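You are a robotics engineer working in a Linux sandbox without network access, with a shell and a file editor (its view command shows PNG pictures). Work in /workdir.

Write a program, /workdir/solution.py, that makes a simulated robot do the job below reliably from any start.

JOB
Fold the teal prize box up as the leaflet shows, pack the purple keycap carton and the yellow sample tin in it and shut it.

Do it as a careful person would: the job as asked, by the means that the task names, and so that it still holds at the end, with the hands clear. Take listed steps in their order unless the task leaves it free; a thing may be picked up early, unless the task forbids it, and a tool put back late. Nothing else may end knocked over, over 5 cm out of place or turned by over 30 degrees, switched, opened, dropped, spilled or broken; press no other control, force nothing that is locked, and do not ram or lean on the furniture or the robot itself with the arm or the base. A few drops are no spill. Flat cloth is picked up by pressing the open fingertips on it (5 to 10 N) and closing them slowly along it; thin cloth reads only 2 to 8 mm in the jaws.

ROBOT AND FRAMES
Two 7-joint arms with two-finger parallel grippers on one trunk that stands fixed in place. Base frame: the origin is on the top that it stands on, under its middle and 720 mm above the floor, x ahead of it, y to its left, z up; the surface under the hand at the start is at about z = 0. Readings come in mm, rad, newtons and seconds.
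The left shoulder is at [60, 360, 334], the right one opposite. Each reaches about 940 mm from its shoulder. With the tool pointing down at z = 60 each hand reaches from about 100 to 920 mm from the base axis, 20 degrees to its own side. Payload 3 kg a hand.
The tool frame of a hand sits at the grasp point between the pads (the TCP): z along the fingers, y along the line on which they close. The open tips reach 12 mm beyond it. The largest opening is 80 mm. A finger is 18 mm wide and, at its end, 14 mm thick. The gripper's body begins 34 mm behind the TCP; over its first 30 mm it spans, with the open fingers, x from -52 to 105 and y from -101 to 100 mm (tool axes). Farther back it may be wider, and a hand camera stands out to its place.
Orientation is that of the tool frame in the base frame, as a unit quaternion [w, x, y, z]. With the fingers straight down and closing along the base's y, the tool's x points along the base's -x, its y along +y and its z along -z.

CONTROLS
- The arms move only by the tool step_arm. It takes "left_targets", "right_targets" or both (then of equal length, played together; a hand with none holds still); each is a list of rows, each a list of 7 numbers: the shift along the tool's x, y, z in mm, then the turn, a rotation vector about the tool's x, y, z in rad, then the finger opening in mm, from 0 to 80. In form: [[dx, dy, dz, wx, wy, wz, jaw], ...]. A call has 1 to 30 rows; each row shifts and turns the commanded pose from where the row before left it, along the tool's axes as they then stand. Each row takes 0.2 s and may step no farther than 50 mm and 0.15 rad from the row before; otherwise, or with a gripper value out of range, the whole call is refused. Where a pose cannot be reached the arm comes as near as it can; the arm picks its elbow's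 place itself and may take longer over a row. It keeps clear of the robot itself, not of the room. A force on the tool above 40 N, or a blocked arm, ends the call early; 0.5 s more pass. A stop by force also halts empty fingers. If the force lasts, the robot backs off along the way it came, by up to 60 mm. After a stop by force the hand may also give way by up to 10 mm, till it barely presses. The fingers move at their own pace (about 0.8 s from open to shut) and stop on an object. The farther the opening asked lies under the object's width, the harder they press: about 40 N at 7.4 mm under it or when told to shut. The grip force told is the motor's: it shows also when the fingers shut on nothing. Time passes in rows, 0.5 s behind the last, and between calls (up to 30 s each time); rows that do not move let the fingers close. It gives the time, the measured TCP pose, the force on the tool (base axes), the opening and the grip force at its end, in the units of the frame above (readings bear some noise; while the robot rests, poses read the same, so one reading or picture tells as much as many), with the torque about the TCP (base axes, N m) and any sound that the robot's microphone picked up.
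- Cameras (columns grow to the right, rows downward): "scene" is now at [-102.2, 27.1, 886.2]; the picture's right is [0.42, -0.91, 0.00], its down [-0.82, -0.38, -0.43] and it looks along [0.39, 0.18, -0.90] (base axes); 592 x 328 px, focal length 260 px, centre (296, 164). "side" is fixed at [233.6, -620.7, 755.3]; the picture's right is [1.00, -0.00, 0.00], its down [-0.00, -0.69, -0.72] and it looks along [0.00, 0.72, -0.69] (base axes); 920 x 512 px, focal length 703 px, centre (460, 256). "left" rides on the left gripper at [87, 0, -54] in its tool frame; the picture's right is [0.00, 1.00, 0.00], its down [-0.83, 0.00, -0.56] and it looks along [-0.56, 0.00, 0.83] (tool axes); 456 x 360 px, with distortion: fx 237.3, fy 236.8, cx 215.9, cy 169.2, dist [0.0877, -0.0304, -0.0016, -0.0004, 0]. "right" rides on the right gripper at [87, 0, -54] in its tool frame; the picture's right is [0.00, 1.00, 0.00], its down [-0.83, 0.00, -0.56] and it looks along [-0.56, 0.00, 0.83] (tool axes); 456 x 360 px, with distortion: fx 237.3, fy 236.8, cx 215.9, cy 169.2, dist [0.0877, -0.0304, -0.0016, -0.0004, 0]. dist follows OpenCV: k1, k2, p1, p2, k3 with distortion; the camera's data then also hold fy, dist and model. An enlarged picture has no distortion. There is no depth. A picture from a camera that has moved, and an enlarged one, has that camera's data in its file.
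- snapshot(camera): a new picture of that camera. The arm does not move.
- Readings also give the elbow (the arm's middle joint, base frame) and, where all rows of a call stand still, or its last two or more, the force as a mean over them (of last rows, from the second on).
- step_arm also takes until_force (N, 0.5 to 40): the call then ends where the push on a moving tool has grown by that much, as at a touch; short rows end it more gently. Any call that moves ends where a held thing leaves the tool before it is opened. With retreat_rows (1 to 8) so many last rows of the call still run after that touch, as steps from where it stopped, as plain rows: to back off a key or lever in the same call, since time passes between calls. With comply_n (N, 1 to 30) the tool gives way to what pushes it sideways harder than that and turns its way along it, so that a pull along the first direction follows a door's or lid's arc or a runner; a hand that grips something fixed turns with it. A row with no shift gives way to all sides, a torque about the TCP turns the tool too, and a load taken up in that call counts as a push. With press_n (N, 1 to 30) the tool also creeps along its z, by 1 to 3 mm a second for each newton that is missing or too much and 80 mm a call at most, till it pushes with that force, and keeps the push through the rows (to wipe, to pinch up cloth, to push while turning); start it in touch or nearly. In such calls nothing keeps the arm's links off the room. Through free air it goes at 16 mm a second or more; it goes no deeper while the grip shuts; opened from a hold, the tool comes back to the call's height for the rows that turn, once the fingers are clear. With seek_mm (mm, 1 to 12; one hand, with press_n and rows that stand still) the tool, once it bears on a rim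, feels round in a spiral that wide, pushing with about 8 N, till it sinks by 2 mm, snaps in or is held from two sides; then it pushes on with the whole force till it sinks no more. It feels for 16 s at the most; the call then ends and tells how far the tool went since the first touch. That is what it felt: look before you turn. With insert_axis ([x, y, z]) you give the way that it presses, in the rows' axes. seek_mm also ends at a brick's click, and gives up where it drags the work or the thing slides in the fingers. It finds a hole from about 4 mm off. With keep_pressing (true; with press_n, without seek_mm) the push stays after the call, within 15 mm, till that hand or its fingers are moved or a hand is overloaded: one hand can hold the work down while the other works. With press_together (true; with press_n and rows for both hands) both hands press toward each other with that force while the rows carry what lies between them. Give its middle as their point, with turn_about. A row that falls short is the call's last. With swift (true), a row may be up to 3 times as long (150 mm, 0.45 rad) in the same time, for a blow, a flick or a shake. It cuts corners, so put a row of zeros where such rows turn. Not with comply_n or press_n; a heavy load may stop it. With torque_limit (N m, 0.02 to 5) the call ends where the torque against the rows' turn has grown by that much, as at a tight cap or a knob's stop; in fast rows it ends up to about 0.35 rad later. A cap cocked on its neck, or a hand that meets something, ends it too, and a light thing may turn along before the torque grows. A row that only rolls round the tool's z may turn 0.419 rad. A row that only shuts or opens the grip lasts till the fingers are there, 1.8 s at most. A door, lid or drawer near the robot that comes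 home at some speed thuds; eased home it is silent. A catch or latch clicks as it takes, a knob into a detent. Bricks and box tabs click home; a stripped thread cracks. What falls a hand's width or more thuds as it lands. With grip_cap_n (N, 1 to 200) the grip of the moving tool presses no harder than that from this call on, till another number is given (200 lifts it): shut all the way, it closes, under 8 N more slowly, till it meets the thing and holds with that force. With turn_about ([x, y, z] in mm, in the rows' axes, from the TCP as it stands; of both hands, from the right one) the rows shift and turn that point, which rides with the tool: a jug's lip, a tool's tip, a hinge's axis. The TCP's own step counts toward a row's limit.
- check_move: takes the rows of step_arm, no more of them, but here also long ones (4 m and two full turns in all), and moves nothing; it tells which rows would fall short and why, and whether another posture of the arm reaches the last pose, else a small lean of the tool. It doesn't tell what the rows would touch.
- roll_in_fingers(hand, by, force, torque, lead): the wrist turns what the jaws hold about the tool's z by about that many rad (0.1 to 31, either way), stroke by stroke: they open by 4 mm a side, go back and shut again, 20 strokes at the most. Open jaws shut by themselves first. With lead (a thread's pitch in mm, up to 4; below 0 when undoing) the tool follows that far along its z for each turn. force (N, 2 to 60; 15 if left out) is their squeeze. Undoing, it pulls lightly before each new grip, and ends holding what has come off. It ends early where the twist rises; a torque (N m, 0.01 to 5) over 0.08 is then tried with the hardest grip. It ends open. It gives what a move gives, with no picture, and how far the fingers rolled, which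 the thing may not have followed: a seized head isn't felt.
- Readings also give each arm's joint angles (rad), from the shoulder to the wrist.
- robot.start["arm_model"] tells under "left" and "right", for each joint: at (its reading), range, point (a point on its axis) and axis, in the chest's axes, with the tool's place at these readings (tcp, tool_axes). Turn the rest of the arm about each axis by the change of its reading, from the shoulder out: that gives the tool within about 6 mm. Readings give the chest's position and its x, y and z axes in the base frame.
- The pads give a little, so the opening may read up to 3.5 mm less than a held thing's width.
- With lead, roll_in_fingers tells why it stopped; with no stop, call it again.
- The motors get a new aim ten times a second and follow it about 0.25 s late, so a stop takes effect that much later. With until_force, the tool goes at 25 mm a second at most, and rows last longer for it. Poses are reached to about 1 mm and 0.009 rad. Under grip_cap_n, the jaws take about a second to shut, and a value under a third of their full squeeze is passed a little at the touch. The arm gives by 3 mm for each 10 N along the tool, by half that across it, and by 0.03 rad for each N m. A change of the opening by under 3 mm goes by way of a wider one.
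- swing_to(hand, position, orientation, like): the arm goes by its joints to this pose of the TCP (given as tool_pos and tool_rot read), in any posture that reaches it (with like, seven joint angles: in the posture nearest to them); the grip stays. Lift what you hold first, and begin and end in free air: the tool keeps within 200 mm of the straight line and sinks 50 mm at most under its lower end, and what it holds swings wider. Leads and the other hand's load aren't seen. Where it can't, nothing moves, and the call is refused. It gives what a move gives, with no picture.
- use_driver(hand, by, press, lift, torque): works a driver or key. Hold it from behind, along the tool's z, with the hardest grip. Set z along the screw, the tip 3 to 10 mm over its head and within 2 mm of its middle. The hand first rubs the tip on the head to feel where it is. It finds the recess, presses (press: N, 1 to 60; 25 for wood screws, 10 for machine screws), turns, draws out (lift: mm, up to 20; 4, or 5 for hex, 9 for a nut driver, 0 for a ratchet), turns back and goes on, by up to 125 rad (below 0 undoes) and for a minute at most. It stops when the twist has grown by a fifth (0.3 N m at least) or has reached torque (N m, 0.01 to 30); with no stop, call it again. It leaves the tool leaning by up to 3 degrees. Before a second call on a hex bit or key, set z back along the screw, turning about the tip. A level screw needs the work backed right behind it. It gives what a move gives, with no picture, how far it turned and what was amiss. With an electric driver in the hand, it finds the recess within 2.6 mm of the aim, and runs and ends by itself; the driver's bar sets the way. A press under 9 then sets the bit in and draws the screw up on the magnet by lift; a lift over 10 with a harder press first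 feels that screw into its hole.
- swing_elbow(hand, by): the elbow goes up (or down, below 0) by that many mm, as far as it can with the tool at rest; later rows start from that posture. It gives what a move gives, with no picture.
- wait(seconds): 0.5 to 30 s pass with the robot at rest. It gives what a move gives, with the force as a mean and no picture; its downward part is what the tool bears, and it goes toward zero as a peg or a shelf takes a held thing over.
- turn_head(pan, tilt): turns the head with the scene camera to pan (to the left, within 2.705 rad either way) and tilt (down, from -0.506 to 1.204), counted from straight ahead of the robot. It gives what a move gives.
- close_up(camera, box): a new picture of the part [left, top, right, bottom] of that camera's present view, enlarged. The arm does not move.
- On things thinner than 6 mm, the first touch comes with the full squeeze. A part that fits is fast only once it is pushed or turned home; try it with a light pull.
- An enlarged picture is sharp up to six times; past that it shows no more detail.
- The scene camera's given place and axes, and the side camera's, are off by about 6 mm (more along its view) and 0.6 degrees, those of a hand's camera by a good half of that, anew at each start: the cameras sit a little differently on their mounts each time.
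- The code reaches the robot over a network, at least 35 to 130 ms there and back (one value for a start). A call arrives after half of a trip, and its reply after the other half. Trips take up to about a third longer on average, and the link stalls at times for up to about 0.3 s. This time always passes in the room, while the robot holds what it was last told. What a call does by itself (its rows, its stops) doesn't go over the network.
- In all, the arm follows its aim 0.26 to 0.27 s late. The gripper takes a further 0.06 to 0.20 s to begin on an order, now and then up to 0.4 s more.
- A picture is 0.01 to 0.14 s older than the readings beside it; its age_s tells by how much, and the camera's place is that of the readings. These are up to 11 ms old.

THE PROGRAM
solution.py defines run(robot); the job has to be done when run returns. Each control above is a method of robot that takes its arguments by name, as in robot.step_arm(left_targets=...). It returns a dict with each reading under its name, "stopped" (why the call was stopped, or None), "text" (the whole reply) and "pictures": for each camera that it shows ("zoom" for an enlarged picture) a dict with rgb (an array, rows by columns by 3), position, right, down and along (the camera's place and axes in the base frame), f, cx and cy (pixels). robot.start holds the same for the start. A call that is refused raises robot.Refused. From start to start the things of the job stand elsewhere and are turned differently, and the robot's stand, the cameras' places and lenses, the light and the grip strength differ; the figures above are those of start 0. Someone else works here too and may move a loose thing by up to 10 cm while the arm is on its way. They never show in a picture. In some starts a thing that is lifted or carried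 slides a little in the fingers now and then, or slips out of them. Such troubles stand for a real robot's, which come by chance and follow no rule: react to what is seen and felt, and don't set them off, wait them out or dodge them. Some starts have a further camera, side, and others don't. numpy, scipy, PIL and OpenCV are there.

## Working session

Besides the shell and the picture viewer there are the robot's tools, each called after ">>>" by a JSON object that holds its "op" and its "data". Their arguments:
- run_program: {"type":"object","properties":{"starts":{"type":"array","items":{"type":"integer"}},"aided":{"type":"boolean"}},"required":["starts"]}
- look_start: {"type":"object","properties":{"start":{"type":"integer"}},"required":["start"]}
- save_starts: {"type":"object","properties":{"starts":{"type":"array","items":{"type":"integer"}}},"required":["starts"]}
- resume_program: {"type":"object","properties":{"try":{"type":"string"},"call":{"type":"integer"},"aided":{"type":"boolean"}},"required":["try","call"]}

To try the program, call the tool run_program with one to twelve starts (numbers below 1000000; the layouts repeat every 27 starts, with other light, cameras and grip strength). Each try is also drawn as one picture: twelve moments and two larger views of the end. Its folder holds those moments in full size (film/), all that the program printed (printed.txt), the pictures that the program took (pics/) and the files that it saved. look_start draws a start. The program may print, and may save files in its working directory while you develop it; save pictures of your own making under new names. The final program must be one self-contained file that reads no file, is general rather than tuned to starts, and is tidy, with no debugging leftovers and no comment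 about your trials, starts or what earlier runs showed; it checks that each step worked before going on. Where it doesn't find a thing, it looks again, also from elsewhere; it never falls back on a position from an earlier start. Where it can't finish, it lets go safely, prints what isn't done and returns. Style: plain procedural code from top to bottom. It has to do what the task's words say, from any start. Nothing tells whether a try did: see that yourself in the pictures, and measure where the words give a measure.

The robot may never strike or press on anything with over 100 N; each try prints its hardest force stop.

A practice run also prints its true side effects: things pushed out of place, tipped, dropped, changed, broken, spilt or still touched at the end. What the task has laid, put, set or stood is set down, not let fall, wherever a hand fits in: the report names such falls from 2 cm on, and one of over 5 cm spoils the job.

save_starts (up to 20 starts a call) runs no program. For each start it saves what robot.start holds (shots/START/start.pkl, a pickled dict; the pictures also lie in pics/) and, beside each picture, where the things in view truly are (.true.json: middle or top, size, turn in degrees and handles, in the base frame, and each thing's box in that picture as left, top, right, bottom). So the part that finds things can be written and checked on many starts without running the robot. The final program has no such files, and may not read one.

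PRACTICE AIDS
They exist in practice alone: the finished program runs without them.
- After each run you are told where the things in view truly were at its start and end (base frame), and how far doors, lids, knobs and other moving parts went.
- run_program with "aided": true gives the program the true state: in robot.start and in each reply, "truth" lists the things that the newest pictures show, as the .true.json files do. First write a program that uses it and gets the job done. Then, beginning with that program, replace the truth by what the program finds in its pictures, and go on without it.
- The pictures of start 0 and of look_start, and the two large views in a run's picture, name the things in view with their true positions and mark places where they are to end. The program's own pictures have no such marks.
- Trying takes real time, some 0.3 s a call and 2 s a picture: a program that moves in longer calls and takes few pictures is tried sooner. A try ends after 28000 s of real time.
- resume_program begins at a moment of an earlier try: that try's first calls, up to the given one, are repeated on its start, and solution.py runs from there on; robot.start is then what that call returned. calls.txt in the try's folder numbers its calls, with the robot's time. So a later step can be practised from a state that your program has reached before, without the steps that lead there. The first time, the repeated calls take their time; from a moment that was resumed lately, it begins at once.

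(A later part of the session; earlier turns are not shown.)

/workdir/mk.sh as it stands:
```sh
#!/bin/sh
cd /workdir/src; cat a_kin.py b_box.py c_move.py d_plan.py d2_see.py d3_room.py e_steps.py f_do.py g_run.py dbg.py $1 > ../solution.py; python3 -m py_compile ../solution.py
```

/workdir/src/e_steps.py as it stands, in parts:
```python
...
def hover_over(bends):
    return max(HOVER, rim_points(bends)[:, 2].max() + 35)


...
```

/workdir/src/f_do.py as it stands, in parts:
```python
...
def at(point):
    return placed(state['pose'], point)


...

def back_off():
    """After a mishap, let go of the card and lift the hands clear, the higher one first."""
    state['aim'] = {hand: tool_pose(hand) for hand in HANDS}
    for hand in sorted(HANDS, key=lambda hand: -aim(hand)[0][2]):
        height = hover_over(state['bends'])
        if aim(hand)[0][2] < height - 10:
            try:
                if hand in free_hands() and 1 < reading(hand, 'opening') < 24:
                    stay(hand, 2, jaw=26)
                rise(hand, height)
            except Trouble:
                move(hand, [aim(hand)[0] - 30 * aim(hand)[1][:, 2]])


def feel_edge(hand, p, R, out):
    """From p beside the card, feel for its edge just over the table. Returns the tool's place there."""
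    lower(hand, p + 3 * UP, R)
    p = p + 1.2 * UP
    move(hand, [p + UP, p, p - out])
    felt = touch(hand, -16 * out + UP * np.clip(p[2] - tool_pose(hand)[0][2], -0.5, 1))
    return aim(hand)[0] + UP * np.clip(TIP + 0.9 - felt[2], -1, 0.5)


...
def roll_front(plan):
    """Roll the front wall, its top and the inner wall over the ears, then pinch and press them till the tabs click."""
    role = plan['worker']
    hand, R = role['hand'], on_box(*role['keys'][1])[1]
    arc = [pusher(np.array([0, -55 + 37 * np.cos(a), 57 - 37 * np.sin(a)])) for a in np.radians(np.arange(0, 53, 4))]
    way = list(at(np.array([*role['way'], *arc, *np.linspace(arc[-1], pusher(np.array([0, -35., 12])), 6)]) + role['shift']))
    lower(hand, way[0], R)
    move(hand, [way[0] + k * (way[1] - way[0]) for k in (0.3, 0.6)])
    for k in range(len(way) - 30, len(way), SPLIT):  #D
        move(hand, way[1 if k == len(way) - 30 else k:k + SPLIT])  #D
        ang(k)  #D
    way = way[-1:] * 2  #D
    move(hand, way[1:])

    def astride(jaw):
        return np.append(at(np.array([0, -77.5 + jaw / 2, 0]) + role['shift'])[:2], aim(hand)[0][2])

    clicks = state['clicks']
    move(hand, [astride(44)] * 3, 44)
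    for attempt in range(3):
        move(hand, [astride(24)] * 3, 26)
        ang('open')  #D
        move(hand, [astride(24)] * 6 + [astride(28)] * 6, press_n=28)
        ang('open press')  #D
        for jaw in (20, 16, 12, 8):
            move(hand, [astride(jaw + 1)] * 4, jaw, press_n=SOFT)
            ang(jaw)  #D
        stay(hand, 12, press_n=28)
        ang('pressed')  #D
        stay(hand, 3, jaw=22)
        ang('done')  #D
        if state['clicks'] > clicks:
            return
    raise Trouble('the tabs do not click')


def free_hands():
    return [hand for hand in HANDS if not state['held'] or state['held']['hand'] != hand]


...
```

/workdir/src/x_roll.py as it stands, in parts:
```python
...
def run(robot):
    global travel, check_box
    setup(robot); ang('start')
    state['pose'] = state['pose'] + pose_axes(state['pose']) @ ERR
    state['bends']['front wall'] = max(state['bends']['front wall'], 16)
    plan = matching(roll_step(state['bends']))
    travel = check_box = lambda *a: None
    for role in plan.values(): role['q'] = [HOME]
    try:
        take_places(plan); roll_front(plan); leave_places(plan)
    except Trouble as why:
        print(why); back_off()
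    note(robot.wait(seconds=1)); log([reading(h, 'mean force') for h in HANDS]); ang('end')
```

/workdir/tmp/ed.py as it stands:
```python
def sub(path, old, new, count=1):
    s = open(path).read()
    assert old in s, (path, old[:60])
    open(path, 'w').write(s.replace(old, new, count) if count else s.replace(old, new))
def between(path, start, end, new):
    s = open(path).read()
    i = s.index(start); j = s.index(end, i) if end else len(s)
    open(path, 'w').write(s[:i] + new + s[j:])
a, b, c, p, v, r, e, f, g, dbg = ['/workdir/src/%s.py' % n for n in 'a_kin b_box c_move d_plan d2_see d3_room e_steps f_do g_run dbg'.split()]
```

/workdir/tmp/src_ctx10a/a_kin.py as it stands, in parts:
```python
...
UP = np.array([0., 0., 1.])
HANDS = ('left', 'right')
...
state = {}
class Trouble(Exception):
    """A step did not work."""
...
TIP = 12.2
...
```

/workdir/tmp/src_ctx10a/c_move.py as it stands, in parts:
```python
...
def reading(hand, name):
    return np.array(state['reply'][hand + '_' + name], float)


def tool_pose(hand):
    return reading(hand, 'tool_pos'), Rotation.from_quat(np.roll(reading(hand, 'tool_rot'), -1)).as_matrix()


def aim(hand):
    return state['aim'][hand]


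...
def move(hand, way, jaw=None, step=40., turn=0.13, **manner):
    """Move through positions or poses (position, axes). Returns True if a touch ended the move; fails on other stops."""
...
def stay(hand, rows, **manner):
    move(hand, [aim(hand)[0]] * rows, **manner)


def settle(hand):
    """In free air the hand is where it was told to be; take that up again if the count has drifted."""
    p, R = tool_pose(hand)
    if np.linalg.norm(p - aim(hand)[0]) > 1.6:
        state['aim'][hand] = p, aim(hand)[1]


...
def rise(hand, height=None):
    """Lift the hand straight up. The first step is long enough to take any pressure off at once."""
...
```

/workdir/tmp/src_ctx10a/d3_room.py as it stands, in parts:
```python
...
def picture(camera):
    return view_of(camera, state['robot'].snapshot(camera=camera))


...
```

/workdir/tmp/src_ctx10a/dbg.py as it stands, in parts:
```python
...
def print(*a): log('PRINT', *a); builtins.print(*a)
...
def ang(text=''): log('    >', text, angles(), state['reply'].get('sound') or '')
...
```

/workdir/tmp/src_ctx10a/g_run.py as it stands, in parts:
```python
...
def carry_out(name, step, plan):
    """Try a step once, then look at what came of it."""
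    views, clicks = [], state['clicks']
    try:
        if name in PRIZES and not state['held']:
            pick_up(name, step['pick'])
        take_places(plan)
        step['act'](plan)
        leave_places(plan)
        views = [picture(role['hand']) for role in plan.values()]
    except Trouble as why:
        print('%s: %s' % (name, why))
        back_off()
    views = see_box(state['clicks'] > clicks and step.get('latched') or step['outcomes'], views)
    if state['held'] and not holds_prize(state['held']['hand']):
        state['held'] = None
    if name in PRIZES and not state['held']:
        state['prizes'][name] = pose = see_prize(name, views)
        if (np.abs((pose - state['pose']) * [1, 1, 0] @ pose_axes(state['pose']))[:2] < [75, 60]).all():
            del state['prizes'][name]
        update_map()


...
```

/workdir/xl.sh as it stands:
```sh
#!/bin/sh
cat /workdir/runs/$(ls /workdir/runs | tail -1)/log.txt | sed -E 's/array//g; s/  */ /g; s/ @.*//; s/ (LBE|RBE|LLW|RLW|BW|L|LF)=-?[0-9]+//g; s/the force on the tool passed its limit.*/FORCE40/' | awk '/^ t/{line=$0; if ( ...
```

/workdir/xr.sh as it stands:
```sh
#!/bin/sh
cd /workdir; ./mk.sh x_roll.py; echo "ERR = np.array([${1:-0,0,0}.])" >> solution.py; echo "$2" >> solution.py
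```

```bash
cd /workdir && ./xl.sh
```

```text
  > start FW=10 IW=1 LFE=84 LS=80 RFE=79 RS=79 WT=1
 holder left 2.752025693548276
 worker right 2.7426958253055624
 t814 l [90.1 54. 45.1] e [ 0.6 -0. 0.1] F [-0.1 -0.9 1.8] j 2.5   > pinched FW=10 IW=1 LFE=83 LS=80 RFE=79 RS=90 WT=1
 t835 r [-59.2 -74.3 31.5] e [0.8 4.2 7.3] F [ 1.7 5.6 11.8] j 58.3   > 40 FW=89 IW=109 LFE=89 LS=85 RFE=90 RS=90 WT=38
 t838 r [-59. -64.6 26.7] e [1. 0.9 2.5] F [ 1.4 -1.8 5.2] j 28.5   > open FW=90 IW=116 LFE=90 LS=86 RFE=90 RS=90 WT=39
 t841 r [-59.7 -63.6 25.9] e [ 0.3 -0.1 0. ] F [-0.1 -9.7 26.3] j 28.2   > open press FW=90 IW=113 LFE=91 LS=87 RFE=90 RS=90 WT=43
 t844 r [-60. -67. 26.] e [-0. -0. 0.] F [ 0. -0.2 12. ] j 20.0   > 20 FW=90 IW=120 LFE=90 LS=87 RFE=90 RS=90 WT=46
 t845 r [-59.8 -67.5 25.7] e [0.2 1.5 0. ] F [-1.5 3.4 14. ] j 16.7   > 16 FW=90 IW=121 LFE=90 LS=88 RFE=90 RS=90 WT=48
 t847 r [-59.9 -69.4 25.5] e [0.1 1.6 0. ] F [ 0.1 3.5 14.8] j 12.6   > 12 FW=90 IW=122 LFE=90 LS=88 RFE=90 RS=90 WT=52
 t849 r [-59.8 -71.3 24.9] e [0.2 1.7 0. ] F [ 0. 4.6 15.4] j 9.3   > 8 FW=90 IW=120 LFE=90 LS=88 RFE=90 RS=90 WT=58
 t852 r [-59.8 -71.3 24.5] e [0.2 1.7 0. ] F [ 0.2 -0.7 26.9] j 9.4   > pressed FW=90 IW=117 LFE=90 LS=88 RFE=90 RS=90 WT=62
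 t854 r [-59.7 -71. 25.5] e [0.3 2. 1. ] F [1. 0.9 1.7] j 22.3   > done FW=90 IW=115 LFE=90 LS=88 RFE=90 RS=90 WT=55
 t855 r [-60.3 -66.4 22.6] e [-0.3 -0.9 -1.9] F [ 0.7 -9.5 23.9] j 26.3   > open FW=91 IW=84 LFE=90 LS=89 RFE=91 RS=90 WT=80
 t858 r [-60.7 -65.2 22.4] e [-0.7 -1.7 0. ] F [ 1.7 -14. 26.8] j 26.3   > open press FW=91 IW=83 LFE=90 LS=89 RFE=91 RS=90 WT=82
 t861 r [-60.3 -65.2 23.1] e [-0.3 1.8 0. ] F [-0.2 0.1 12.6] j 19.9   > 20 FW=90 IW=91 LFE=90 LS=88 RFE=90 RS=90 WT=76
 t862 r [-60.6 -66. 23.1] e [-0.6 3. 0. ] F [-1. 3.5 14.9] j 18.3   > 16 FW=89 IW=92 LFE=90 LS=88 RFE=90 RS=90 WT=77
 t863 r [-60.1 -67.7 23.6] e [-0.1 3.3 0. ] F [ 0.2 5.2 13. ] j 15.3   > 12 FW=89 IW=98 LFE=90 LS=88 RFE=90 RS=90 WT=73
 t865 r [-60.1 -69. 23.7] e [-0.1 4. 0. ] F [-0.8 4.8 16.3] j 13.0   > 8 FW=90 IW=104 LFE=90 LS=88 RFE=90 RS=90 WT=70
 t868 r [-60. -69.3 23.7] e [-0. 3.7 0. ] F [ 0.7 -1. 27.3] j 12.3   > pressed FW=90 IW=105 LFE=90 LS=88 RFE=90 RS=90 WT=70
 t870 r [-60.3 -70.1 24.9] e [-0.3 2.9 1.2] F [-0.1 1.4 0.5] j 22.7   > done FW=89 IW=105 LFE=90 LS=88 RFE=90 RS=90 WT=66
 t871 r [-60.8 -65. 22.6] e [-0.8 0.5 -1.1] F [ 0.8 -15.3 28.9] j 26.2   > open FW=91 IW=87 LFE=92 LS=89 RFE=91 RS=90 WT=79
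 t874 r [-61. -63.7 22.8] e [-1. -0.2 0. ] F [ 0.6 -14.6 26.9] j 26.2   > open press FW=91 IW=86 LFE=92 LS=89 RFE=92 RS=90 WT=80
 t876 r [-60.4 -65.2 23.2] e [-0.4 1.8 0. ] F [ 1. 2.5 12.1] j 20.1   > 20 FW=89 IW=92 LFE=90 LS=88 RFE=90 RS=90 WT=76
 t878 r [-60.5 -65.6 23. ] e [-0.5 3.4 0. ] F [-0.7 5. 16.1] j 18.2   > 16 FW=89 IW=92 LFE=90 LS=88 RFE=90 RS=90 WT=77
 t879 r [-60.4 -67. 23.4] e [-0.4 4. 0. ] F [ 1.4 7.8 15.8] j 15.9   > 12 FW=89 IW=98 LFE=90 LS=88 RFE=90 RS=90 WT=74
 t880 r [-60.1 -69.2 23.6] e [-0.1 3.8 0. ] F [ 2.8 6. 17.1] j 13.9   > 8 FW=89 IW=102 LFE=90 LS=88 RFE=90 RS=90 WT=71
 t883 r [-60.3 -69.8 23.7] e [-0.3 3.2 0. ] F [ 0.9 0.5 29.5] j 12.5   > pressed FW=90 IW=106 LFE=90 LS=88 RFE=90 RS=90 WT=70
 t886 r [-60.5 -70.4 25.1] e [-0.5 2.6 1.4] F [0. 0. 0.4] j 22.5   > done FW=89 IW=104 LFE=90 LS=88 RFE=90 RS=90 WT=67
 t886 r [-60.5 -70.4 25.1] e [-0.5 2.6 1.4] F [0. 0. 0.4] j 22.5  PRINT the tabs do not click
 t892 r [-59.2 -71.1 104.4] e [ 1.4 -0.8 -0.6] F [-0.1 1.1 0.2] j 25.9  [([-0.2, -0.1, -0.2]), ([ 0.1, -0. , -0.2])]
 t892 r [-59.2 -71.1 104.4] e [ 1.4 -0.8 -0.6] F [-0.1 1.1 0.2] j 25.9   > end FW=88 IW=96 LFE=90 LS=87 RFE=90 RS=87 WT=60
```

```bash
cd /workdir && PYTHONPATH=tmp python3 - <<'E'
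from ed import *
between(f, "    def astride(jaw):", "    raise Trouble('the tabs do not click')", '''    def astride(jaw):
        return at(np.array([0, -77.5 + jaw / 2, 12 + TIP]) + role['shift'])

    for jaw in (44, 26):
        move(hand, [astride(jaw)] * 3, jaw)
    clicks = state['clicks']
    for attempt in range(4):
        move(hand, [astride(14)] * 6, 0)
        ang('pinched')  #D
        move(hand, [astride(10)] * 5, 8)
        ang('light')  #D
        stay(hand, 12, press_n=28)
        ang('pressed')  #D
        stay(hand, 3, jaw=22)
        ang('done')  #D
        if state['clicks'] > clicks:
            return
        move(hand, [np.append(astride(jaw)[:2], aim(hand)[0][2]) for jaw in np.repeat([10, 17, 24, 28], 4)], 26, press_n=26)
        ang('smoothed')  #D
        move(hand, [aim(hand)[0] + 14 * UP] * 3)
        settle(hand)
        move(hand, [astride(26)] * 2, step=4)
        ang('again')  #D
''')
sub(f, '''then pinch and press them till the tabs click."""''', '''then pinch and press them till the tabs click.

    If they do not, the wall's top has not bent far enough: the palm smooths it inward before the next try.
    """''')
E
./xr.sh -1,-1,0 "SPLIT=30"
```

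```text
(no output)
```

>>> {"op": "resume_program", "data": {"try": "063_start0", "call": 436, "aided": true}}

```text
start 0: the program ran to its end; ended at 870 s after 37 calls; force stops 0; side effects: tee orange was pushed out of place; picture: runs/072_start0/film.png
truly, at the start (base frame, mm): teal prize box middle [246.0, 215.0, 2.0], turned 149.0 degrees; purple keycap carton middle [407.0, 18.0, 16.0], turned 23.0 degrees; teal prize box inside top [245.0, 213.0, 3.0], turned 149.0 degrees; yellow sample tin middle [482.0, 50.0, 16.0], turned 23.0 degrees; prizes board middle [448.0, 23.0, 4.0], turned 23.0 degrees; teal prize box inner wall middle [329.0, 354.0, 2.0], turned to -0.0 degrees (shut 90.0, open 0.0); teal prize box wall top middle [314.0, 329.0, 2.0], turned to -0.0 degrees (shut 90.0, open 0.0); teal prize box left front ear middle [398.0, 243.0, 2.0], turned to -0.0 degrees (shut 90.0, open 0.0); teal prize box front wall middle [299.0, 303.0, 2.0], turned to -0.0 degrees (shut 90.0, open 0.0); teal prize box left side middle [345.0, 155.0, 2.0], turned to -0.0 degrees (shut 90.0, open 0.0); orange t-shirt middle [361.0, -231.0, 28.0]; teal prize box left back ear middle [292.0, 67.0, 2.0], turned to 0.0 degrees (shut 90.0, open 0.0); teal prize box right front ear middle [199.0, 362.0, 2.0], turned to -0.0 degrees (shut 90.0, open 0.0)
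truly, at the end (base frame, mm): teal prize box middle [280.0, 284.0, 2.0], turned -10.0 degrees; purple keycap carton middle [407.0, 18.0, 16.0], turned 23.0 degrees; teal prize box inside top [280.0, 285.0, 4.0], turned -10.0 degrees; yellow sample tin middle [482.0, 50.0, 16.0], turned 23.0 degrees; teal prize box right back ear middle [374.0, 368.0, 28.0], turned to 23.6 degrees (shut 90.0, open 0.0); teal prize box right side middle [368.0, 268.0, 28.0], turned to 90.1 degrees (shut 90.0, open 0.0); teal prize box back wall middle [298.0, 385.0, 2.0], turned to -0.4 degrees (shut 90.0, open 0.0); teal prize box right front ear middle [326.0, 201.0, 28.0], turned to 89.6 degrees (shut 90.0, open 0.0); teal prize box wall top middle [267.0, 211.0, 56.0], turned to 80.8 degrees (shut 90.0, open 0.0); teal prize box inner wall middle [268.0, 215.0, 30.0], turned to 98.3 degrees (shut 90.0, open 0.0); teal prize box left back ear middle [234.0, 370.0, 30.0], turned to 83.1 degrees (shut 90.0, open 0.0); teal prize box front wall middle [267.0, 208.0, 29.0], turned to 89.5 degrees (shut 90.0, open 0.0); teal prize box left front ear middle [208.0, 222.0, 30.0], turned to 89.6 degrees (shut 90.0, open 0.0); teal prize box right lid wing middle [420.0, 466.0, 0.0], turned to 0.4 degrees (shut 90.0, open 0.0); teal prize box left side middle [192.0, 300.0, 29.0], turned to 88.8 degrees (shut 90.0, open 0.0); teal prize box lid middle [316.0, 482.0, 1.0], turned to -0.3 degrees (shut 90.0, open 0.0)
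truly, parts that move: teal prize box inner wall turns from 90 (shut) to 0 (open) degrees: -0 at the start, -0 to 122.5 on the way, 98.3 at the end; teal prize box wall top turns from 90 (shut) to 0 (open) degrees: -0 at the start, -0 to 81.8 on the way, 80.8 at the end; teal prize box left front ear turns from 90 (shut) to 0 (open) degrees: -0 at the start, -0 to 91.9 on the way, 89.6 at the end; teal prize box front wall turns from 90 (shut) to 0 (open) degrees: -0 at the start, -0 to 90.6 on the way, 89.5 at the end; teal prize box left side turns from 90 (shut) to 0 (open) degrees: -0 at the start, -0 to 88.8 on the way, 88.8 at the end; teal prize box left back ear turns from 90 (shut) to 0 (open) degrees: 0 at the start, 0 to 83.4 on the way, 83.1 at the end; teal prize box right front ear turns from 90 (shut) to 0 (open) degrees: -0 at the start, -0 to 91.3 on the way, 89.6 at the end; teal prize box right back ear turns from 90 (shut) to 0 (open) degrees: 23.8 at the start, 23.6 to 23.8 on the way, 23.6 at the end
```

```bash
cd /workdir && ./xl.sh
```

```text
  > start FW=10 IW=1 LFE=84 LS=80 RFE=79 RS=79 WT=1
 holder left 2.752025693548276
 worker right 2.7426958253055624
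 t814 l [89.4 54.1 45.2] e [-0.1 0.1 0.2] F [ 1.5 -0.1 1.1] j 2.7   > pinched FW=10 IW=1 LFE=83 LS=80 RFE=79 RS=90 WT=1
 t835 r [-59. -73.2 33.1] e [1. 5.3 8.9] F [ 0.7 6.4 15.1] j 58.3   > 40 FW=89 IW=109 LFE=89 LS=85 RFE=90 RS=90 WT=38
 t840 r [-60.1 -71.5 25.3] e [-0.1 -1. 1.1] F [-1.1 -4.5 4.1] j 8.6   > pinched FW=91 IW=122 LFE=90 LS=87 RFE=90 RS=90 WT=57
 t842 r [-59.7 -71.7 25.5] e [0.3 0.8 1.3] F [0.6 2.7 1. ] j 9.1   > light FW=90 IW=120 LFE=90 LS=88 RFE=90 RS=90 WT=59
 t844 r [-59.9 -71.5 24. ] e [0.1 1. 0. ] F [ 0.9 -6.5 24.9] j 9.8   > pressed FW=90 IW=112 LFE=90 LS=88 RFE=90 RS=90 WT=67
 t846 r [-60. -71.1 25.1] e [-0. 1.4 1.1] F [-0.1 0.8 2.1] j 22.5   > done FW=90 IW=111 LFE=90 LS=88 RFE=90 RS=90 WT=59
 t850 r [-60.3 -62.6 22.4] e [-0.3 0.9 0. ] F [ -1.1 -14.1 27.9] j 26.6   > smoothed FW=91 IW=85 LFE=90 LS=89 RFE=91 RS=90 WT=80
 t853 r [-60.1 -64.1 24.9] e [-0.1 0.4 0.7] F [1.2 2.4 1.3] j 26.1   > again FW=89 IW=97 LFE=89 LS=88 RFE=90 RS=90 WT=64
 t855 r [-59.8 -70.4 24.6] e [0.2 0.1 0.4] F [ 0.1 -0.2 1.1] j 8.8   > pinched FW=90 IW=112 LFE=90 LS=88 RFE=90 RS=90 WT=68
 t856 r [-59.3 -71.7 25. ] e [0.7 0.8 0.8] F [2.7 3. 0.5] j 9.3   > light FW=90 IW=112 LFE=90 LS=88 RFE=90 RS=90 WT=68
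 t859 r [-59.6 -71.6 22.6] e [0.4 0.9 0. ] F [ 2.3 -9. 28.7] j 9.7 ['heard: click, click']
 t859 r [-59.6 -71.6 22.6] e [0.4 0.9 0. ] F [ 2.3 -9. 28.7] j 9.7 ['heard: click, click']  > pressed FW=90 IW=98 LFE=90 LS=89 RFE=90 RS=90 WT=82
 t862 r [-59.7 -71.8 23.3] e [0.3 0.7 0.7] F [0.2 0.6 1.4] j 22.2   > done FW=90 IW=98 LFE=90 LS=89 RFE=90 RS=90 WT=81
 t869 l [ 89.2 54.3 105.6] e [-0.3 0.3 0.6] F [-0.2 -0.2 -0.4] j 29.7  [([ 0.1, 0. , -0.1]), ([0. , 0.1, 0.2])]
 t869 l [ 89.2 54.3 105.6] e [-0.3 0.3 0.6] F [-0.2 -0.2 -0.4] j 29.7   > end FW=90 IW=98 LFE=90 LS=89 RFE=90 RS=90 WT=81
```

```bash
cd /workdir && PYTHONPATH=tmp python3 - <<'E'
from ed import *
between(f, "        stay(hand, 3, jaw=22)\n        ang('done')  #D\n        if state['clicks']", "    raise Trouble('the tabs do not click')", '''        stay(hand, 3, jaw=26)
        move(hand, [np.append(astride(jaw)[:2], aim(hand)[0][2]) for jaw in np.repeat([10, 17, 23, 27], 4)], press_n=26)
        ang('smoothed')  #D
        move(hand, [aim(hand)[0] + 14 * UP] * 3)
        settle(hand)
        ang('done')  #D
        if state['clicks'] > clicks:
            return
        move(hand, [astride(26)] * 2, step=4)
''')
sub(f, '''then pinch and press them till the tabs click.

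    If they do not, the wall's top has not bent far enough: the palm smooths it inward before the next try.
    """''', '''then pinch, press and smooth them till the tabs click."""''')
E
./xr.sh -1,-1,0 "SPLIT=30"
```

```text
(no output)
```

>>> {"op": "resume_program", "data": {"try": "063_start0", "call": 436, "aided": true}}

```text
start 0: the program ran to its end; ended at 874 s after 38 calls; force stops 0; side effects: tee orange was pushed out of place; picture: runs/073_start0/film.png
truly, at the start (base frame, mm): teal prize box middle [246.0, 215.0, 2.0], turned 149.0 degrees; purple keycap carton middle [407.0, 18.0, 16.0], turned 23.0 degrees; teal prize box inside top [245.0, 213.0, 3.0], turned 149.0 degrees; yellow sample tin middle [482.0, 50.0, 16.0], turned 23.0 degrees; prizes board middle [448.0, 23.0, 4.0], turned 23.0 degrees; teal prize box inner wall middle [329.0, 354.0, 2.0], turned to -0.0 degrees (shut 90.0, open 0.0); teal prize box wall top middle [314.0, 329.0, 2.0], turned to -0.0 degrees (shut 90.0, open 0.0); teal prize box left front ear middle [398.0, 243.0, 2.0], turned to -0.0 degrees (shut 90.0, open 0.0); teal prize box front wall middle [299.0, 303.0, 2.0], turned to -0.0 degrees (shut 90.0, open 0.0); teal prize box left side middle [345.0, 155.0, 2.0], turned to -0.0 degrees (shut 90.0, open 0.0); orange t-shirt middle [361.0, -231.0, 28.0]; teal prize box left back ear middle [292.0, 67.0, 2.0], turned to 0.0 degrees (shut 90.0, open 0.0); teal prize box right front ear middle [199.0, 362.0, 2.0], turned to -0.0 degrees (shut 90.0, open 0.0)
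truly, at the end (base frame, mm): teal prize box middle [281.0, 284.0, 2.0], turned -10.0 degrees; purple keycap carton middle [407.0, 18.0, 16.0], turned 23.0 degrees; teal prize box inside top [281.0, 286.0, 3.0], turned -10.0 degrees; yellow sample tin middle [482.0, 50.0, 16.0], turned 23.0 degrees; teal prize box right back ear middle [375.0, 369.0, 28.0], turned to 23.6 degrees (shut 90.0, open 0.0); teal prize box right side middle [369.0, 268.0, 28.0], turned to 90.5 degrees (shut 90.0, open 0.0); teal prize box back wall middle [299.0, 386.0, 2.0], turned to -0.2 degrees (shut 90.0, open 0.0); teal prize box right front ear middle [327.0, 201.0, 28.0], turned to 89.6 degrees (shut 90.0, open 0.0); teal prize box wall top middle [268.0, 212.0, 55.0], turned to 87.8 degrees (shut 90.0, open 0.0); teal prize box inner wall middle [268.0, 216.0, 29.0], turned to 91.4 degrees (shut 90.0, open 0.0); teal prize box left back ear middle [235.0, 371.0, 29.0], turned to 83.0 degrees (shut 90.0, open 0.0); teal prize box front wall middle [267.0, 209.0, 29.0], turned to 89.5 degrees (shut 90.0, open 0.0); teal prize box left front ear middle [208.0, 223.0, 29.0], turned to 89.6 degrees (shut 90.0, open 0.0); teal prize box right lid wing middle [421.0, 467.0, 1.0], turned to 0.4 degrees (shut 90.0, open 0.0); teal prize box left side middle [193.0, 301.0, 29.0], turned to 89.2 degrees (shut 90.0, open 0.0); teal prize box lid middle [317.0, 482.0, 1.0], turned to -0.4 degrees (shut 90.0, open 0.0)
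truly, parts that move: teal prize box inner wall turns from 90 (shut) to 0 (open) degrees: -0 at the start, -0 to 122.5 on the way, 91.4 at the end; teal prize box wall top turns from 90 (shut) to 0 (open) degrees: -0 at the start, -0 to 88.1 on the way, 87.8 at the end; teal prize box left front ear turns from 90 (shut) to 0 (open) degrees: -0 at the start, -0 to 92 on the way, 89.6 at the end; teal prize box front wall turns from 90 (shut) to 0 (open) degrees: -0 at the start, -0 to 90.6 on the way, 89.5 at the end; teal prize box left side turns from 90 (shut) to 0 (open) degrees: -0 at the start, -0 to 89.2 on the way, 89.2 at the end; teal prize box left back ear turns from 90 (shut) to 0 (open) degrees: 0 at the start, 0 to 83.4 on the way, 83 at the end; teal prize box right front ear turns from 90 (shut) to 0 (open) degrees: -0 at the start, -0 to 92.2 on the way, 89.6 at the end; teal prize box right back ear turns from 90 (shut) to 0 (open) degrees: 23.8 at the start, 23.6 to 23.8 on the way, 23.6 at the end
```

```bash
cd /workdir && ./xl.sh; cat src/d3_room.py | sed -n '95,221p'
```

```text
  > start FW=10 IW=1 LFE=84 LS=80 RFE=79 RS=79 WT=1
 holder left 2.752025693548276
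 worker right 2.7426958253055624
 t814 l [90.3 54.3 45.2] e [0.8 0.3 0.2] F [-0.1 -0.7 1.7] j 2.5   > pinched FW=10 IW=1 LFE=83 LS=80 RFE=79 RS=90 WT=1
 t835 r [-59.7 -73.5 32.5] e [0.3 5. 8.3] F [-0.3 6.9 15.2] j 58.5   > 40 FW=89 IW=108 LFE=89 LS=85 RFE=90 RS=90 WT=38
 t840 r [-60. -72. 25.3] e [-0. -1.5 1.1] F [ 0.2 -3.6 3.7] j 8.8   > pinched FW=91 IW=122 LFE=90 LS=88 RFE=90 RS=90 WT=57
 t841 r [-60. -71.9 25.5] e [0. 0.6 1.3] F [1.4 1.6 0.2] j 9.5   > light FW=90 IW=121 LFE=90 LS=88 RFE=90 RS=90 WT=58
 t844 r [-60.1 -71.5 24.2] e [-0.1 1. 0. ] F [ 0.4 -7.9 26.4] j 10.1   > pressed FW=90 IW=112 LFE=90 LS=88 RFE=90 RS=90 WT=67
 t850 r [-60.5 -64. 22.7] e [-0.5 0. 0. ] F [ -2.3 -14.4 25. ] j 26.6   > smoothed FW=91 IW=87 LFE=92 LS=89 RFE=92 RS=90 WT=79
 t852 r [-60.1 -63.1 27.5] e [-0.1 0.9 -9.2] F [ 0.2 -0.2 0. ] j 25.8   > done FW=89 IW=97 LFE=90 LS=88 RFE=90 RS=90 WT=63
 t855 r [-60.1 -71. 24.5] e [-0.1 -0.5 0.3] F [ 0. -2.4 1.1] j 9.0   > pinched FW=90 IW=114 LFE=90 LS=88 RFE=90 RS=90 WT=66
 t856 r [-59.5 -71.8 25.1] e [0.5 0.7 0.9] F [ 0.9 2.2 -0.6] j 9.3   > light FW=90 IW=114 LFE=90 LS=88 RFE=90 RS=90 WT=66
 t860 r [-59.7 -71.5 22.5] e [0.3 1. 0. ] F [ 0.9 -10.4 30.4] j 10.1 ['heard: click, click']
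 t860 r [-59.7 -71.5 22.5] e [0.3 1. 0. ] F [ 0.9 -10.4 30.4] j 10.1 ['heard: click, click']  > pressed FW=90 IW=99 LFE=90 LS=89 RFE=90 RS=90 WT=81
 t865 r [-60.6 -63.3 21.8] e [-0.6 0.7 0. ] F [ -1.5 -15.6 27.2] j 26.4   > smoothed FW=91 IW=91 LFE=91 LS=89 RFE=91 RS=90 WT=88
 t866 r [-60.4 -63. 24.3] e [ -0.4 1. -11.5] F [-0.1 -0.8 0.4] j 26.4   > done FW=90 IW=91 LFE=90 LS=89 RFE=90 RS=90 WT=88
 t873 l [ 90.1 54.4 105. ] e [0.6 0.4 0. ] F [0.3 0.2 0.3] j 29.7  [([-0.1, 0.1, 0. ]), ([ 0.2, -0.2, -0.1])]
 t873 l [ 90.1 54.4 105. ] e [0.6 0.4 0. ] F [0.3 0.2 0.3] j 29.7   > end FW=90 IW=91 LFE=90 LS=89 RFE=90 RS=90 WT=88
# ---------------------------------------------------------------- looking

TOUR = np.array([[0.1, -0.8, 0., 2.45, 0., 1.5, -1.47], [0.45, -0.2, 0., 2., 0., 1.35, -2.75], [-0.8, -0.23, 0., 2., 0., 1.35, -3.3]])


def picture(camera):
    return view_of(camera, state['robot'].snapshot(camera=camera))


def close_up(points):
    """An enlarged picture of these points from the head."""
    pixels = project(state['overview'], points)[0]
    size = np.array(state['overview']['clear'].shape[::-1])
    low = np.clip(pixels.min(0) - 14, 0, size - 60)
    return view_of('scene', state['robot'].close_up(camera='scene', box=[*low.tolist(), *np.clip(pixels.max(0) + 14, low + 60, size).tolist()]))


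def tour(variant):
    """Pictures of the table from the head and from high postures of the free hands. Each variant looks from elsewhere."""
    views = []
    park()
    for pan in (0.5 * variant, -0.5 * variant, 0.) if variant else (0.,):
        note(state['robot'].turn_head(pan=pan, tilt=1.2))
        views.append(picture('scene'))
    state['overview'] = views[-1]
    for hand in free_hands():
        for q in TOUR + variant * np.array([-0.12, 0, 0, 0, 0, 0, 0.9]):
            travel({hand: q})
            views.append(picture(hand))
        park()
    return views


def survey():
    """Find the box, the prizes, the table and what else is on it, and learn how the cameras sit on their mounts."""
    map_room(270. * (CELLS[..., 0] > 380), np.ones(SHAPE[:2], bool))
    for hand in HANDS:
        rise(hand, 400)
    views = []
    for variant in range(3):
        views += tour(variant)
        if make_out_room(views):
            return update_map()
    raise Trouble('the box or a prize is not to be found')


def make_out_room(views):
    balance_whites(views)
    state['heights'] = find_leaflet(views)
    for view in views:
        hide_tall_things(view)
    fit = max((fit_box(views, search_box(views, {}, poses), {}, 30, True) for poses in np.split(POSES[::2, ::2], 4, 2)),
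              key=lambda fit: fit['share'])
    if fit['share'] < 0.75:
        return False
    state['pose'], state['mounts'] = fit['pose'], fit['mounts']
    views = [mounted(view, fit['mounts']) for view in views]
    state['prizes'] = {name: find_prize(views, name, np.ones(SHAPE[:2], bool)) for name in PRIZES}
    if any(pose is None for pose in state['prizes'].values()):
        return False
    carton, tin = state['prizes'].values()
    state['board'] = np.append((carton + tin)[:2] / 2, np.arctan2(*(tin - carton)[1::-1]))
    state['board'] += placed(state['board'] * UP, -12 * V)
    state['table top'] = find_table(views, cells_under_box())
    others = find_other_things(views, state['table top'] & ~cells_within(state['board'], (190, 190)))
    state['heights'] = np.maximum(state['heights'], others)
    return True


def take_pose(pose, trust):
    """Take a newly seen pose of the box. If it is near the known one, both count."""
    change = np.append((pose - state['pose'])[:2], wrapped(pose[2] - state['pose'][2]))
    state['pose'] = state['pose'] + change * (trust if pose_distance(pose, state['pose']) < 9 else 1)


def fit_outcome(views, pose, bends, outcomes):
    """Fit the box to the views with the best of these changes to its folding angles."""
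    for doubt in (20, 8, 8):
        outcome = best_outcome(views, pose, bends, outcomes)
        fit = fit_box(views, pose, bends | outcome, doubt)
        pose = fit['pose']
    trace_look('park', fit, views, outcome)  #D
    return dict(fit, bends=bends | outcome)


def see_box(outcomes=({},), views=()):
    """Get the arms out of the way and find the box again, and which of these sets of folding angles it has come to.

    If the outline does not fit well, another crease may have been bent by the way.
    """
    park()
    pose, bends = state['pose'], state['bends'] | outcomes[0]
    views = [close_up(placed(pose, np.vstack([rim_points(bends), rim_points(state['bends'])]))), *views]
    for attempt in range(4):
        if attempt:
            views = views + tour(attempt - 2) if attempt > 1 else [views[0], picture('scene')]
            pose = search_box(views, bends, poses_around(state['pose'], 140, 20, 60 * attempt, 10))
        fit = fit_outcome(views, pose, state['bends'], outcomes)
        if 0.3 < fit['share'] < 0.8:
            loose = [name for name in PANELS if name != 'floor' and not (name in LOCKED and fit['bends'].get('wall top') == 90)]
            other = fit_outcome(views, fit['pose'], fit['bends'], [{}] + [{name: angle} for name in loose for angle in np.arange(0., 100, 7)])
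            fit = other if other['share'] > fit['share'] + 0.1 else fit
        if fit['share'] > (0.6 if pose_distance(fit['pose'], state['pose']) < 20 else 0.75 - 0.05 * attempt) and fit['length'] > 300:
            take_pose(fit['pose'], 0.65)
            state['bends'] = fit['bends']
            return views
    raise Trouble('the box is not to be found')


def check_box(hands):
    """Look at the box once more from the hands above it."""
    views = [picture(hand) for hand in hands]
    fit = fit_box(views, state['pose'], state['bends'], 10)
    trace_look('hover', fit, views)  #D
    if fit['length'] > 100 and fit['share'] < 0.45 or pose_distance(fit['pose'], state['pose']) > 20:
        raise Trouble('the box is not where it was')
    take_pose(fit['pose'], 0.5 if fit['length'] > 600 else 0.25)


def see_prize(name, views):
    """Find a prize again, in these views or else from farther round."""
    for attempt in range(4):
        pose = find_prize(views, name, state['table top'])
        if pose is not None:
            return pose
        views = views + (tour(attempt - 1) if attempt else [picture('scene')])
    raise Trouble('the %s is not to be found' % name)
```

```bash
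cd /workdir && PYTHONPATH=tmp python3 - <<'E'
from ed import *
between(f, "def back_off():", "def feel_edge", '''def back_off(first=None):
    """After a mishap, let go of the card and lift the hands clear, beginning with the one named."""
    state['aim'] = {hand: tool_pose(hand) for hand in HANDS}
    for hand in sorted(HANDS, key=lambda hand: hand != first):
        height = hover_over(state['bends'])
        if aim(hand)[0][2] < height - 10:
            try:
                if hand in free_hands() and 1 < reading(hand, 'opening') < 40:
                    stay(hand, 2, jaw=44)
                rise(hand, height)
            except Trouble:
                move(hand, [aim(hand)[0] - 30 * aim(hand)[1][:, 2]])


''')
sub(g, """    views, clicks = [], state['clicks']
""", """    clicks = state['clicks']
""")
sub(g, """        views = [picture(role['hand']) for role in plan.values()]
    except Trouble as why:
        print('%s: %s' % (name, why))
        back_off()
""", """    except Trouble as why:
        print('%s: %s' % (name, why))
        back_off(plan['worker']['hand'])
    views = [picture(role['hand']) for role in plan.values()]
""")
E
./mk.sh
```

```text
(no output)
```

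>>> {"op": "run_program", "data": {"starts": [5,23,0,9], "aided": true}}

```text
start 5: the program ran to its end; ended at 1412 s after 773 calls; force stops 0; side effects: none; picture: runs/074_start5/film.png
truly, at the start (base frame, mm): teal prize box middle [57.0, -174.0, 2.0], turned -91.0 degrees; purple keycap carton middle [52.0, 176.0, 16.0], turned 4.0 degrees; teal prize box inside top [59.0, -174.0, 3.0], turned -91.0 degrees; yellow sample tin middle [134.0, 181.0, 16.0], turned 4.0 degrees; leaflet middle [588.0, -118.0, 133.0], turned -93.0 degrees; folded purple t-shirt middle [321.0, -631.0, 31.0], turned -89.0 degrees; folded purple t-shirt middle [314.0, -626.0, 10.0], turned -91.0 degrees; teal t-shirt middle [556.0, -639.0, 28.0]; teal prize box lid flap middle [352.0, -179.0, 2.0], turned to -0.0 degrees (shut 90.0, open 0.0); teal prize box right lid wing middle [260.0, -282.0, 2.0], turned to 0.0 degrees (shut 90.0, open 0.0); teal prize box left lid wing middle [263.0, -72.0, 2.0], turned to 0.0 degrees (shut 90.0, open 0.0); teal prize box right back ear middle [158.0, -292.0, 2.0], turned to 0.0 degrees (shut 90.0, open 0.0); teal prize box lid middle [258.0, -177.0, 2.0], turned to -0.0 degrees (shut 90.0, open 0.0)
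truly, at the end (base frame, mm): teal prize box middle [360.0, -217.0, 2.0], turned 1.0 degrees; purple keycap carton middle [323.0, -213.0, 12.0], turned 2.0 degrees; teal prize box inside top [360.0, -215.0, 3.0], turned 1.0 degrees; yellow sample tin middle [395.0, -211.0, 12.0], turned -178.0 degrees; folded purple t-shirt middle [321.0, -631.0, 31.0], turned -89.0 degrees; folded purple t-shirt middle [314.0, -626.0, 10.0], turned -91.0 degrees
truly, parts that move: teal prize box lid flap turns from 90 (shut) to 0 (open) degrees: -0 at the start, -0 to 106.1 on the way, 84 at the end; teal prize box right lid wing turns from 90 (shut) to 0 (open) degrees: 0 at the start, -0.1 to 160.2 on the way, 94 at the end; teal prize box left lid wing turns from 90 (shut) to 0 (open) degrees: 0 at the start, 0 to 161.9 on the way, 95.1 at the end; teal prize box right back ear turns from 90 (shut) to 0 (open) degrees: 0 at the start, -6.5 to 146.4 on the way, 89.5 at the end; teal prize box lid turns from 90 (shut) to 0 (open) degrees: -0 at the start, -1.2 to 94.9 on the way, 94.9 at the end; teal prize box left back ear turns from 90 (shut) to 0 (open) degrees: 0 at the start, -5.8 to 146.5 on the way, 89.5 at the end; teal prize box back wall turns from 90 (shut) to 0 (open) degrees: -0 at the start, -1.6 to 90.5 on the way, 87.8 at the end; teal prize box left side turns from 90 (shut) to 0 (open) degrees: -0 at the start, -0 to 137.5 on the way, 89.7 at the end
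The box is folded, packed and shut.

start 23: the program ran to its end; ended at 1467 s after 787 calls; force stops 0; side effects: none; picture: runs/074_start23/film.png
truly, at the start (base frame, mm): teal prize box middle [121.0, 161.0, 2.0], turned -83.0 degrees; purple keycap carton middle [94.0, 625.0, 16.0], turned -34.0 degrees; teal prize box inside top [122.0, 161.0, 3.0], turned -83.0 degrees; yellow sample tin middle [162.0, 579.0, 16.0], turned -34.0 degrees; prizes board middle [121.0, 593.0, 4.0], turned -34.0 degrees; leaflet middle [648.0, 267.0, 133.0], turned -90.0 degrees; teal prize box right lid wing middle [336.0, 80.0, 2.0], turned to 0.0 degrees (shut 90.0, open 0.0); teal prize box lid flap middle [413.0, 195.0, 2.0], turned to -0.0 degrees (shut 90.0, open 0.0); orange t-shirt middle [358.0, 668.0, 28.0]; teal t-shirt middle [606.0, -289.0, 28.0]; teal prize box lid middle [321.0, 184.0, 2.0], turned to -0.0 degrees (shut 90.0, open 0.0); folded purple t-shirt middle [370.0, -281.0, 31.0], turned -89.0 degrees; teal prize box right back ear middle [236.0, 57.0, 2.0], turned to 0.0 degrees (shut 90.0, open 0.0); folded purple t-shirt middle [364.0, -276.0, 10.0], turned -91.0 degrees
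truly, at the end (base frame, mm): teal prize box middle [384.0, 60.0, 2.0], turned -10.0 degrees; purple keycap carton middle [347.0, 63.0, 12.0], turned -8.0 degrees; teal prize box inside top [384.0, 62.0, 3.0], turned -10.0 degrees; yellow sample tin middle [417.0, 57.0, 12.0], turned -10.0 degrees; orange t-shirt middle [358.0, 668.0, 28.0]
truly, parts that move: teal prize box right lid wing turns from 90 (shut) to 0 (open) degrees: 0 at the start, -0.1 to 155.2 on the way, 91.3 at the end; teal prize box lid flap turns from 90 (shut) to 0 (open) degrees: -0 at the start, -0.1 to 102.9 on the way, 83.7 at the end; teal prize box lid turns from 90 (shut) to 0 (open) degrees: -0 at the start, -3.3 to 94.9 on the way, 94.9 at the end; teal prize box right back ear turns from 90 (shut) to 0 (open) degrees: 0 at the start, -10.9 to 144.9 on the way, 89.5 at the end; teal prize box left lid wing turns from 90 (shut) to 0 (open) degrees: 0 at the start, 0 to 161.3 on the way, 94.7 at the end; teal prize box left back ear turns from 90 (shut) to 0 (open) degrees: 0 at the start, -2.9 to 143.8 on the way, 89.5 at the end; teal prize box back wall turns from 90 (shut) to 0 (open) degrees: -0 at the start, -1.6 to 90.5 on the way, 87.8 at the end; teal prize box right side turns from 90 (shut) to 0 (open) degrees: -0 at the start, -0 to 139.9 on the way, 89.7 at the end
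yellow sample tin: the yellow sample tin has been moved
The box is folded, packed and shut.

start 0: the program ran to its end; ended at 3073 s after 1856 calls; force stops 3, the hardest at 58 N; side effects: none; picture: runs/074_start0/film.png
truly, at the start (base frame, mm): teal prize box middle [246.0, 215.0, 2.0], turned 149.0 degrees; purple keycap carton middle [407.0, 18.0, 16.0], turned 23.0 degrees; teal prize box inside top [245.0, 213.0, 3.0], turned 149.0 degrees; yellow sample tin middle [482.0, 50.0, 16.0], turned 23.0 degrees; prizes board middle [448.0, 23.0, 4.0], turned 23.0 degrees; teal prize box inner wall middle [329.0, 354.0, 2.0], turned to -0.0 degrees (shut 90.0, open 0.0); teal prize box wall top middle [314.0, 329.0, 2.0], turned to -0.0 degrees (shut 90.0, open 0.0); teal prize box left front ear middle [398.0, 243.0, 2.0], turned to -0.0 degrees (shut 90.0, open 0.0); teal prize box front wall middle [299.0, 303.0, 2.0], turned to -0.0 degrees (shut 90.0, open 0.0); teal prize box left side middle [345.0, 155.0, 2.0], turned to -0.0 degrees (shut 90.0, open 0.0); orange t-shirt middle [361.0, -231.0, 28.0]; teal prize box left back ear middle [292.0, 67.0, 2.0], turned to 0.0 degrees (shut 90.0, open 0.0); teal prize box right front ear middle [199.0, 362.0, 2.0], turned to -0.0 degrees (shut 90.0, open 0.0)
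truly, at the end (base frame, mm): teal prize box middle [269.0, 353.0, 2.0], turned -124.0 degrees; purple keycap carton middle [407.0, 18.0, 16.0], turned 23.0 degrees; teal prize box inside top [270.0, 352.0, 3.0], turned -124.0 degrees; yellow sample tin middle [482.0, 50.0, 16.0], turned 23.0 degrees
truly, parts that move: teal prize box inner wall turns from 90 (shut) to 0 (open) degrees: -0 at the start, -0 to 122.4 on the way, 104.7 at the end; teal prize box wall top turns from 90 (shut) to 0 (open) degrees: -0 at the start, -0.8 to 88.1 on the way, 74.3 at the end; teal prize box left front ear turns from 90 (shut) to 0 (open) degrees: -0 at the start, -6.6 to 145.1 on the way, 89.6 at the end; teal prize box front wall turns from 90 (shut) to 0 (open) degrees: -0 at the start, -0.1 to 91.2 on the way, 89.7 at the end; teal prize box left side turns from 90 (shut) to 0 (open) degrees: -0 at the start, -0.4 to 137.9 on the way, 89.6 at the end; teal prize box left back ear turns from 90 (shut) to 0 (open) degrees: 0 at the start, -6.6 to 144.9 on the way, 82.9 at the end; teal prize box right front ear turns from 90 (shut) to 0 (open) degrees: -0 at the start, -4.3 to 143.3 on the way, 89.6 at the end; teal prize box left lid wing turns from 90 (shut) to 0 (open) degrees: 0 at the start, 0 to 160.6 on the way, 94.6 at the end
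sliding the box: the right hand was stopped or fell short
sliding the box: the left hand was stopped or fell short
sliding the box: the right hand was stopped or fell short
sliding the box: the right hand was stopped or fell short
lid flap: the right hand felt nothing where it should have
sliding the box: the left hand was stopped or fell short
Not finished, since a step would not work. Not done: right lid wing, purple keycap carton, yellow sample tin, lid.

start 9: the program ran to its end; ended at 662 s after 342 calls; force stops 1, the hardest at 40 N; side effects: none; picture: runs/074_start9/film.png
truly, at the start (base frame, mm): teal prize box middle [263.0, -258.0, 2.0], turned -147.0 degrees; purple keycap carton middle [168.0, 144.0, 16.0], turned 167.0 degrees; teal prize box inside top [264.0, -260.0, 3.0], turned -147.0 degrees; yellow sample tin middle [89.0, 163.0, 16.0], turned 167.0 degrees; teal prize box left lid wing middle [463.0, -373.0, 2.0], turned to 0.0 degrees (shut 90.0, open 0.0); teal prize box lid flap middle [423.0, -506.0, 2.0], turned to -0.0 degrees (shut 90.0, open 0.0); teal prize box lid middle [372.0, -428.0, 2.0], turned to 0.0 degrees (shut 90.0, open 0.0); leaflet middle [593.0, -135.0, 133.0], turned -97.0 degrees; teal prize box left back ear middle [416.0, -282.0, 2.0], turned to 0.0 degrees (shut 90.0, open 0.0); teal prize box back wall middle [319.0, -345.0, 2.0], turned to 0.0 degrees (shut 90.0, open 0.0); teal prize box right lid wing middle [286.0, -487.0, 2.0], turned to 0.0 degrees (shut 90.0, open 0.0); folded purple t-shirt middle [371.0, -681.0, 31.0], turned -89.0 degrees; teal t-shirt middle [606.0, -689.0, 28.0]; folded purple t-shirt middle [364.0, -676.0, 10.0], turned -91.0 degrees; teal prize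 box right back ear middle [221.0, -407.0, 2.0], turned to 0.0 degrees (shut 90.0, open 0.0); teal prize box left side middle [361.0, -196.0, 2.0], turned to -0.0 degrees (shut 90.0, open 0.0)
truly, at the end (base frame, mm): teal prize box middle [330.0, -139.0, 2.0], turned 150.0 degrees; purple keycap carton middle [168.0, 144.0, 16.0], turned 167.0 degrees; teal prize box inside top [330.0, -140.0, 3.0], turned 150.0 degrees; yellow sample tin middle [89.0, 163.0, 16.0], turned 167.0 degrees; folded purple t-shirt middle [371.0, -681.0, 31.0], turned -89.0 degrees; folded purple t-shirt middle [364.0, -676.0, 10.0], turned -91.0 degrees
truly, parts that move: teal prize box left lid wing turns from 90 (shut) to 0 (open) degrees: 0 at the start, 0 to 1.4 on the way, 1.2 at the end; teal prize box lid flap turns from 90 (shut) to 0 (open) degrees: -0 at the start, -0 to 0.1 on the way, 0.1 at the end; teal prize box lid turns from 90 (shut) to 0 (open) degrees: 0 at the start, -0.1 to 3.9 on the way, -0 at the end; teal prize box left back ear turns from 90 (shut) to 0 (open) degrees: 0 at the start, -10.4 to 145.5 on the way, 84.3 at the end; teal prize box back wall turns from 90 (shut) to 0 (open) degrees: 0 at the start, -4.8 to 0.4 on the way, 0 at the end; teal prize box right lid wing turns from 90 (shut) to 0 (open) degrees: 0 at the start, 0 to 1 on the way, 0.8 at the end; teal prize box right back ear turns from 90 (shut) to 0 (open) degrees: 0 at the start, -1.3 to 143.3 on the way, 83.6 at the end; teal prize box left side turns from 90 (shut) to 0 (open) degrees: -0 at the start, -0 to 139.7 on the way, 82.5 at the end
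right side: the left hand was stopped or fell short
sliding the box: the left hand did not get hold of the card
sliding the box: the left hand did not get hold of the card
Not finished, since there is no place where the arms could work on the box. Not done: right side, front wall, inner wall, back wall, left lid wing, right lid wing, lid flap, purple keycap carton, yellow sample tin, lid.
```

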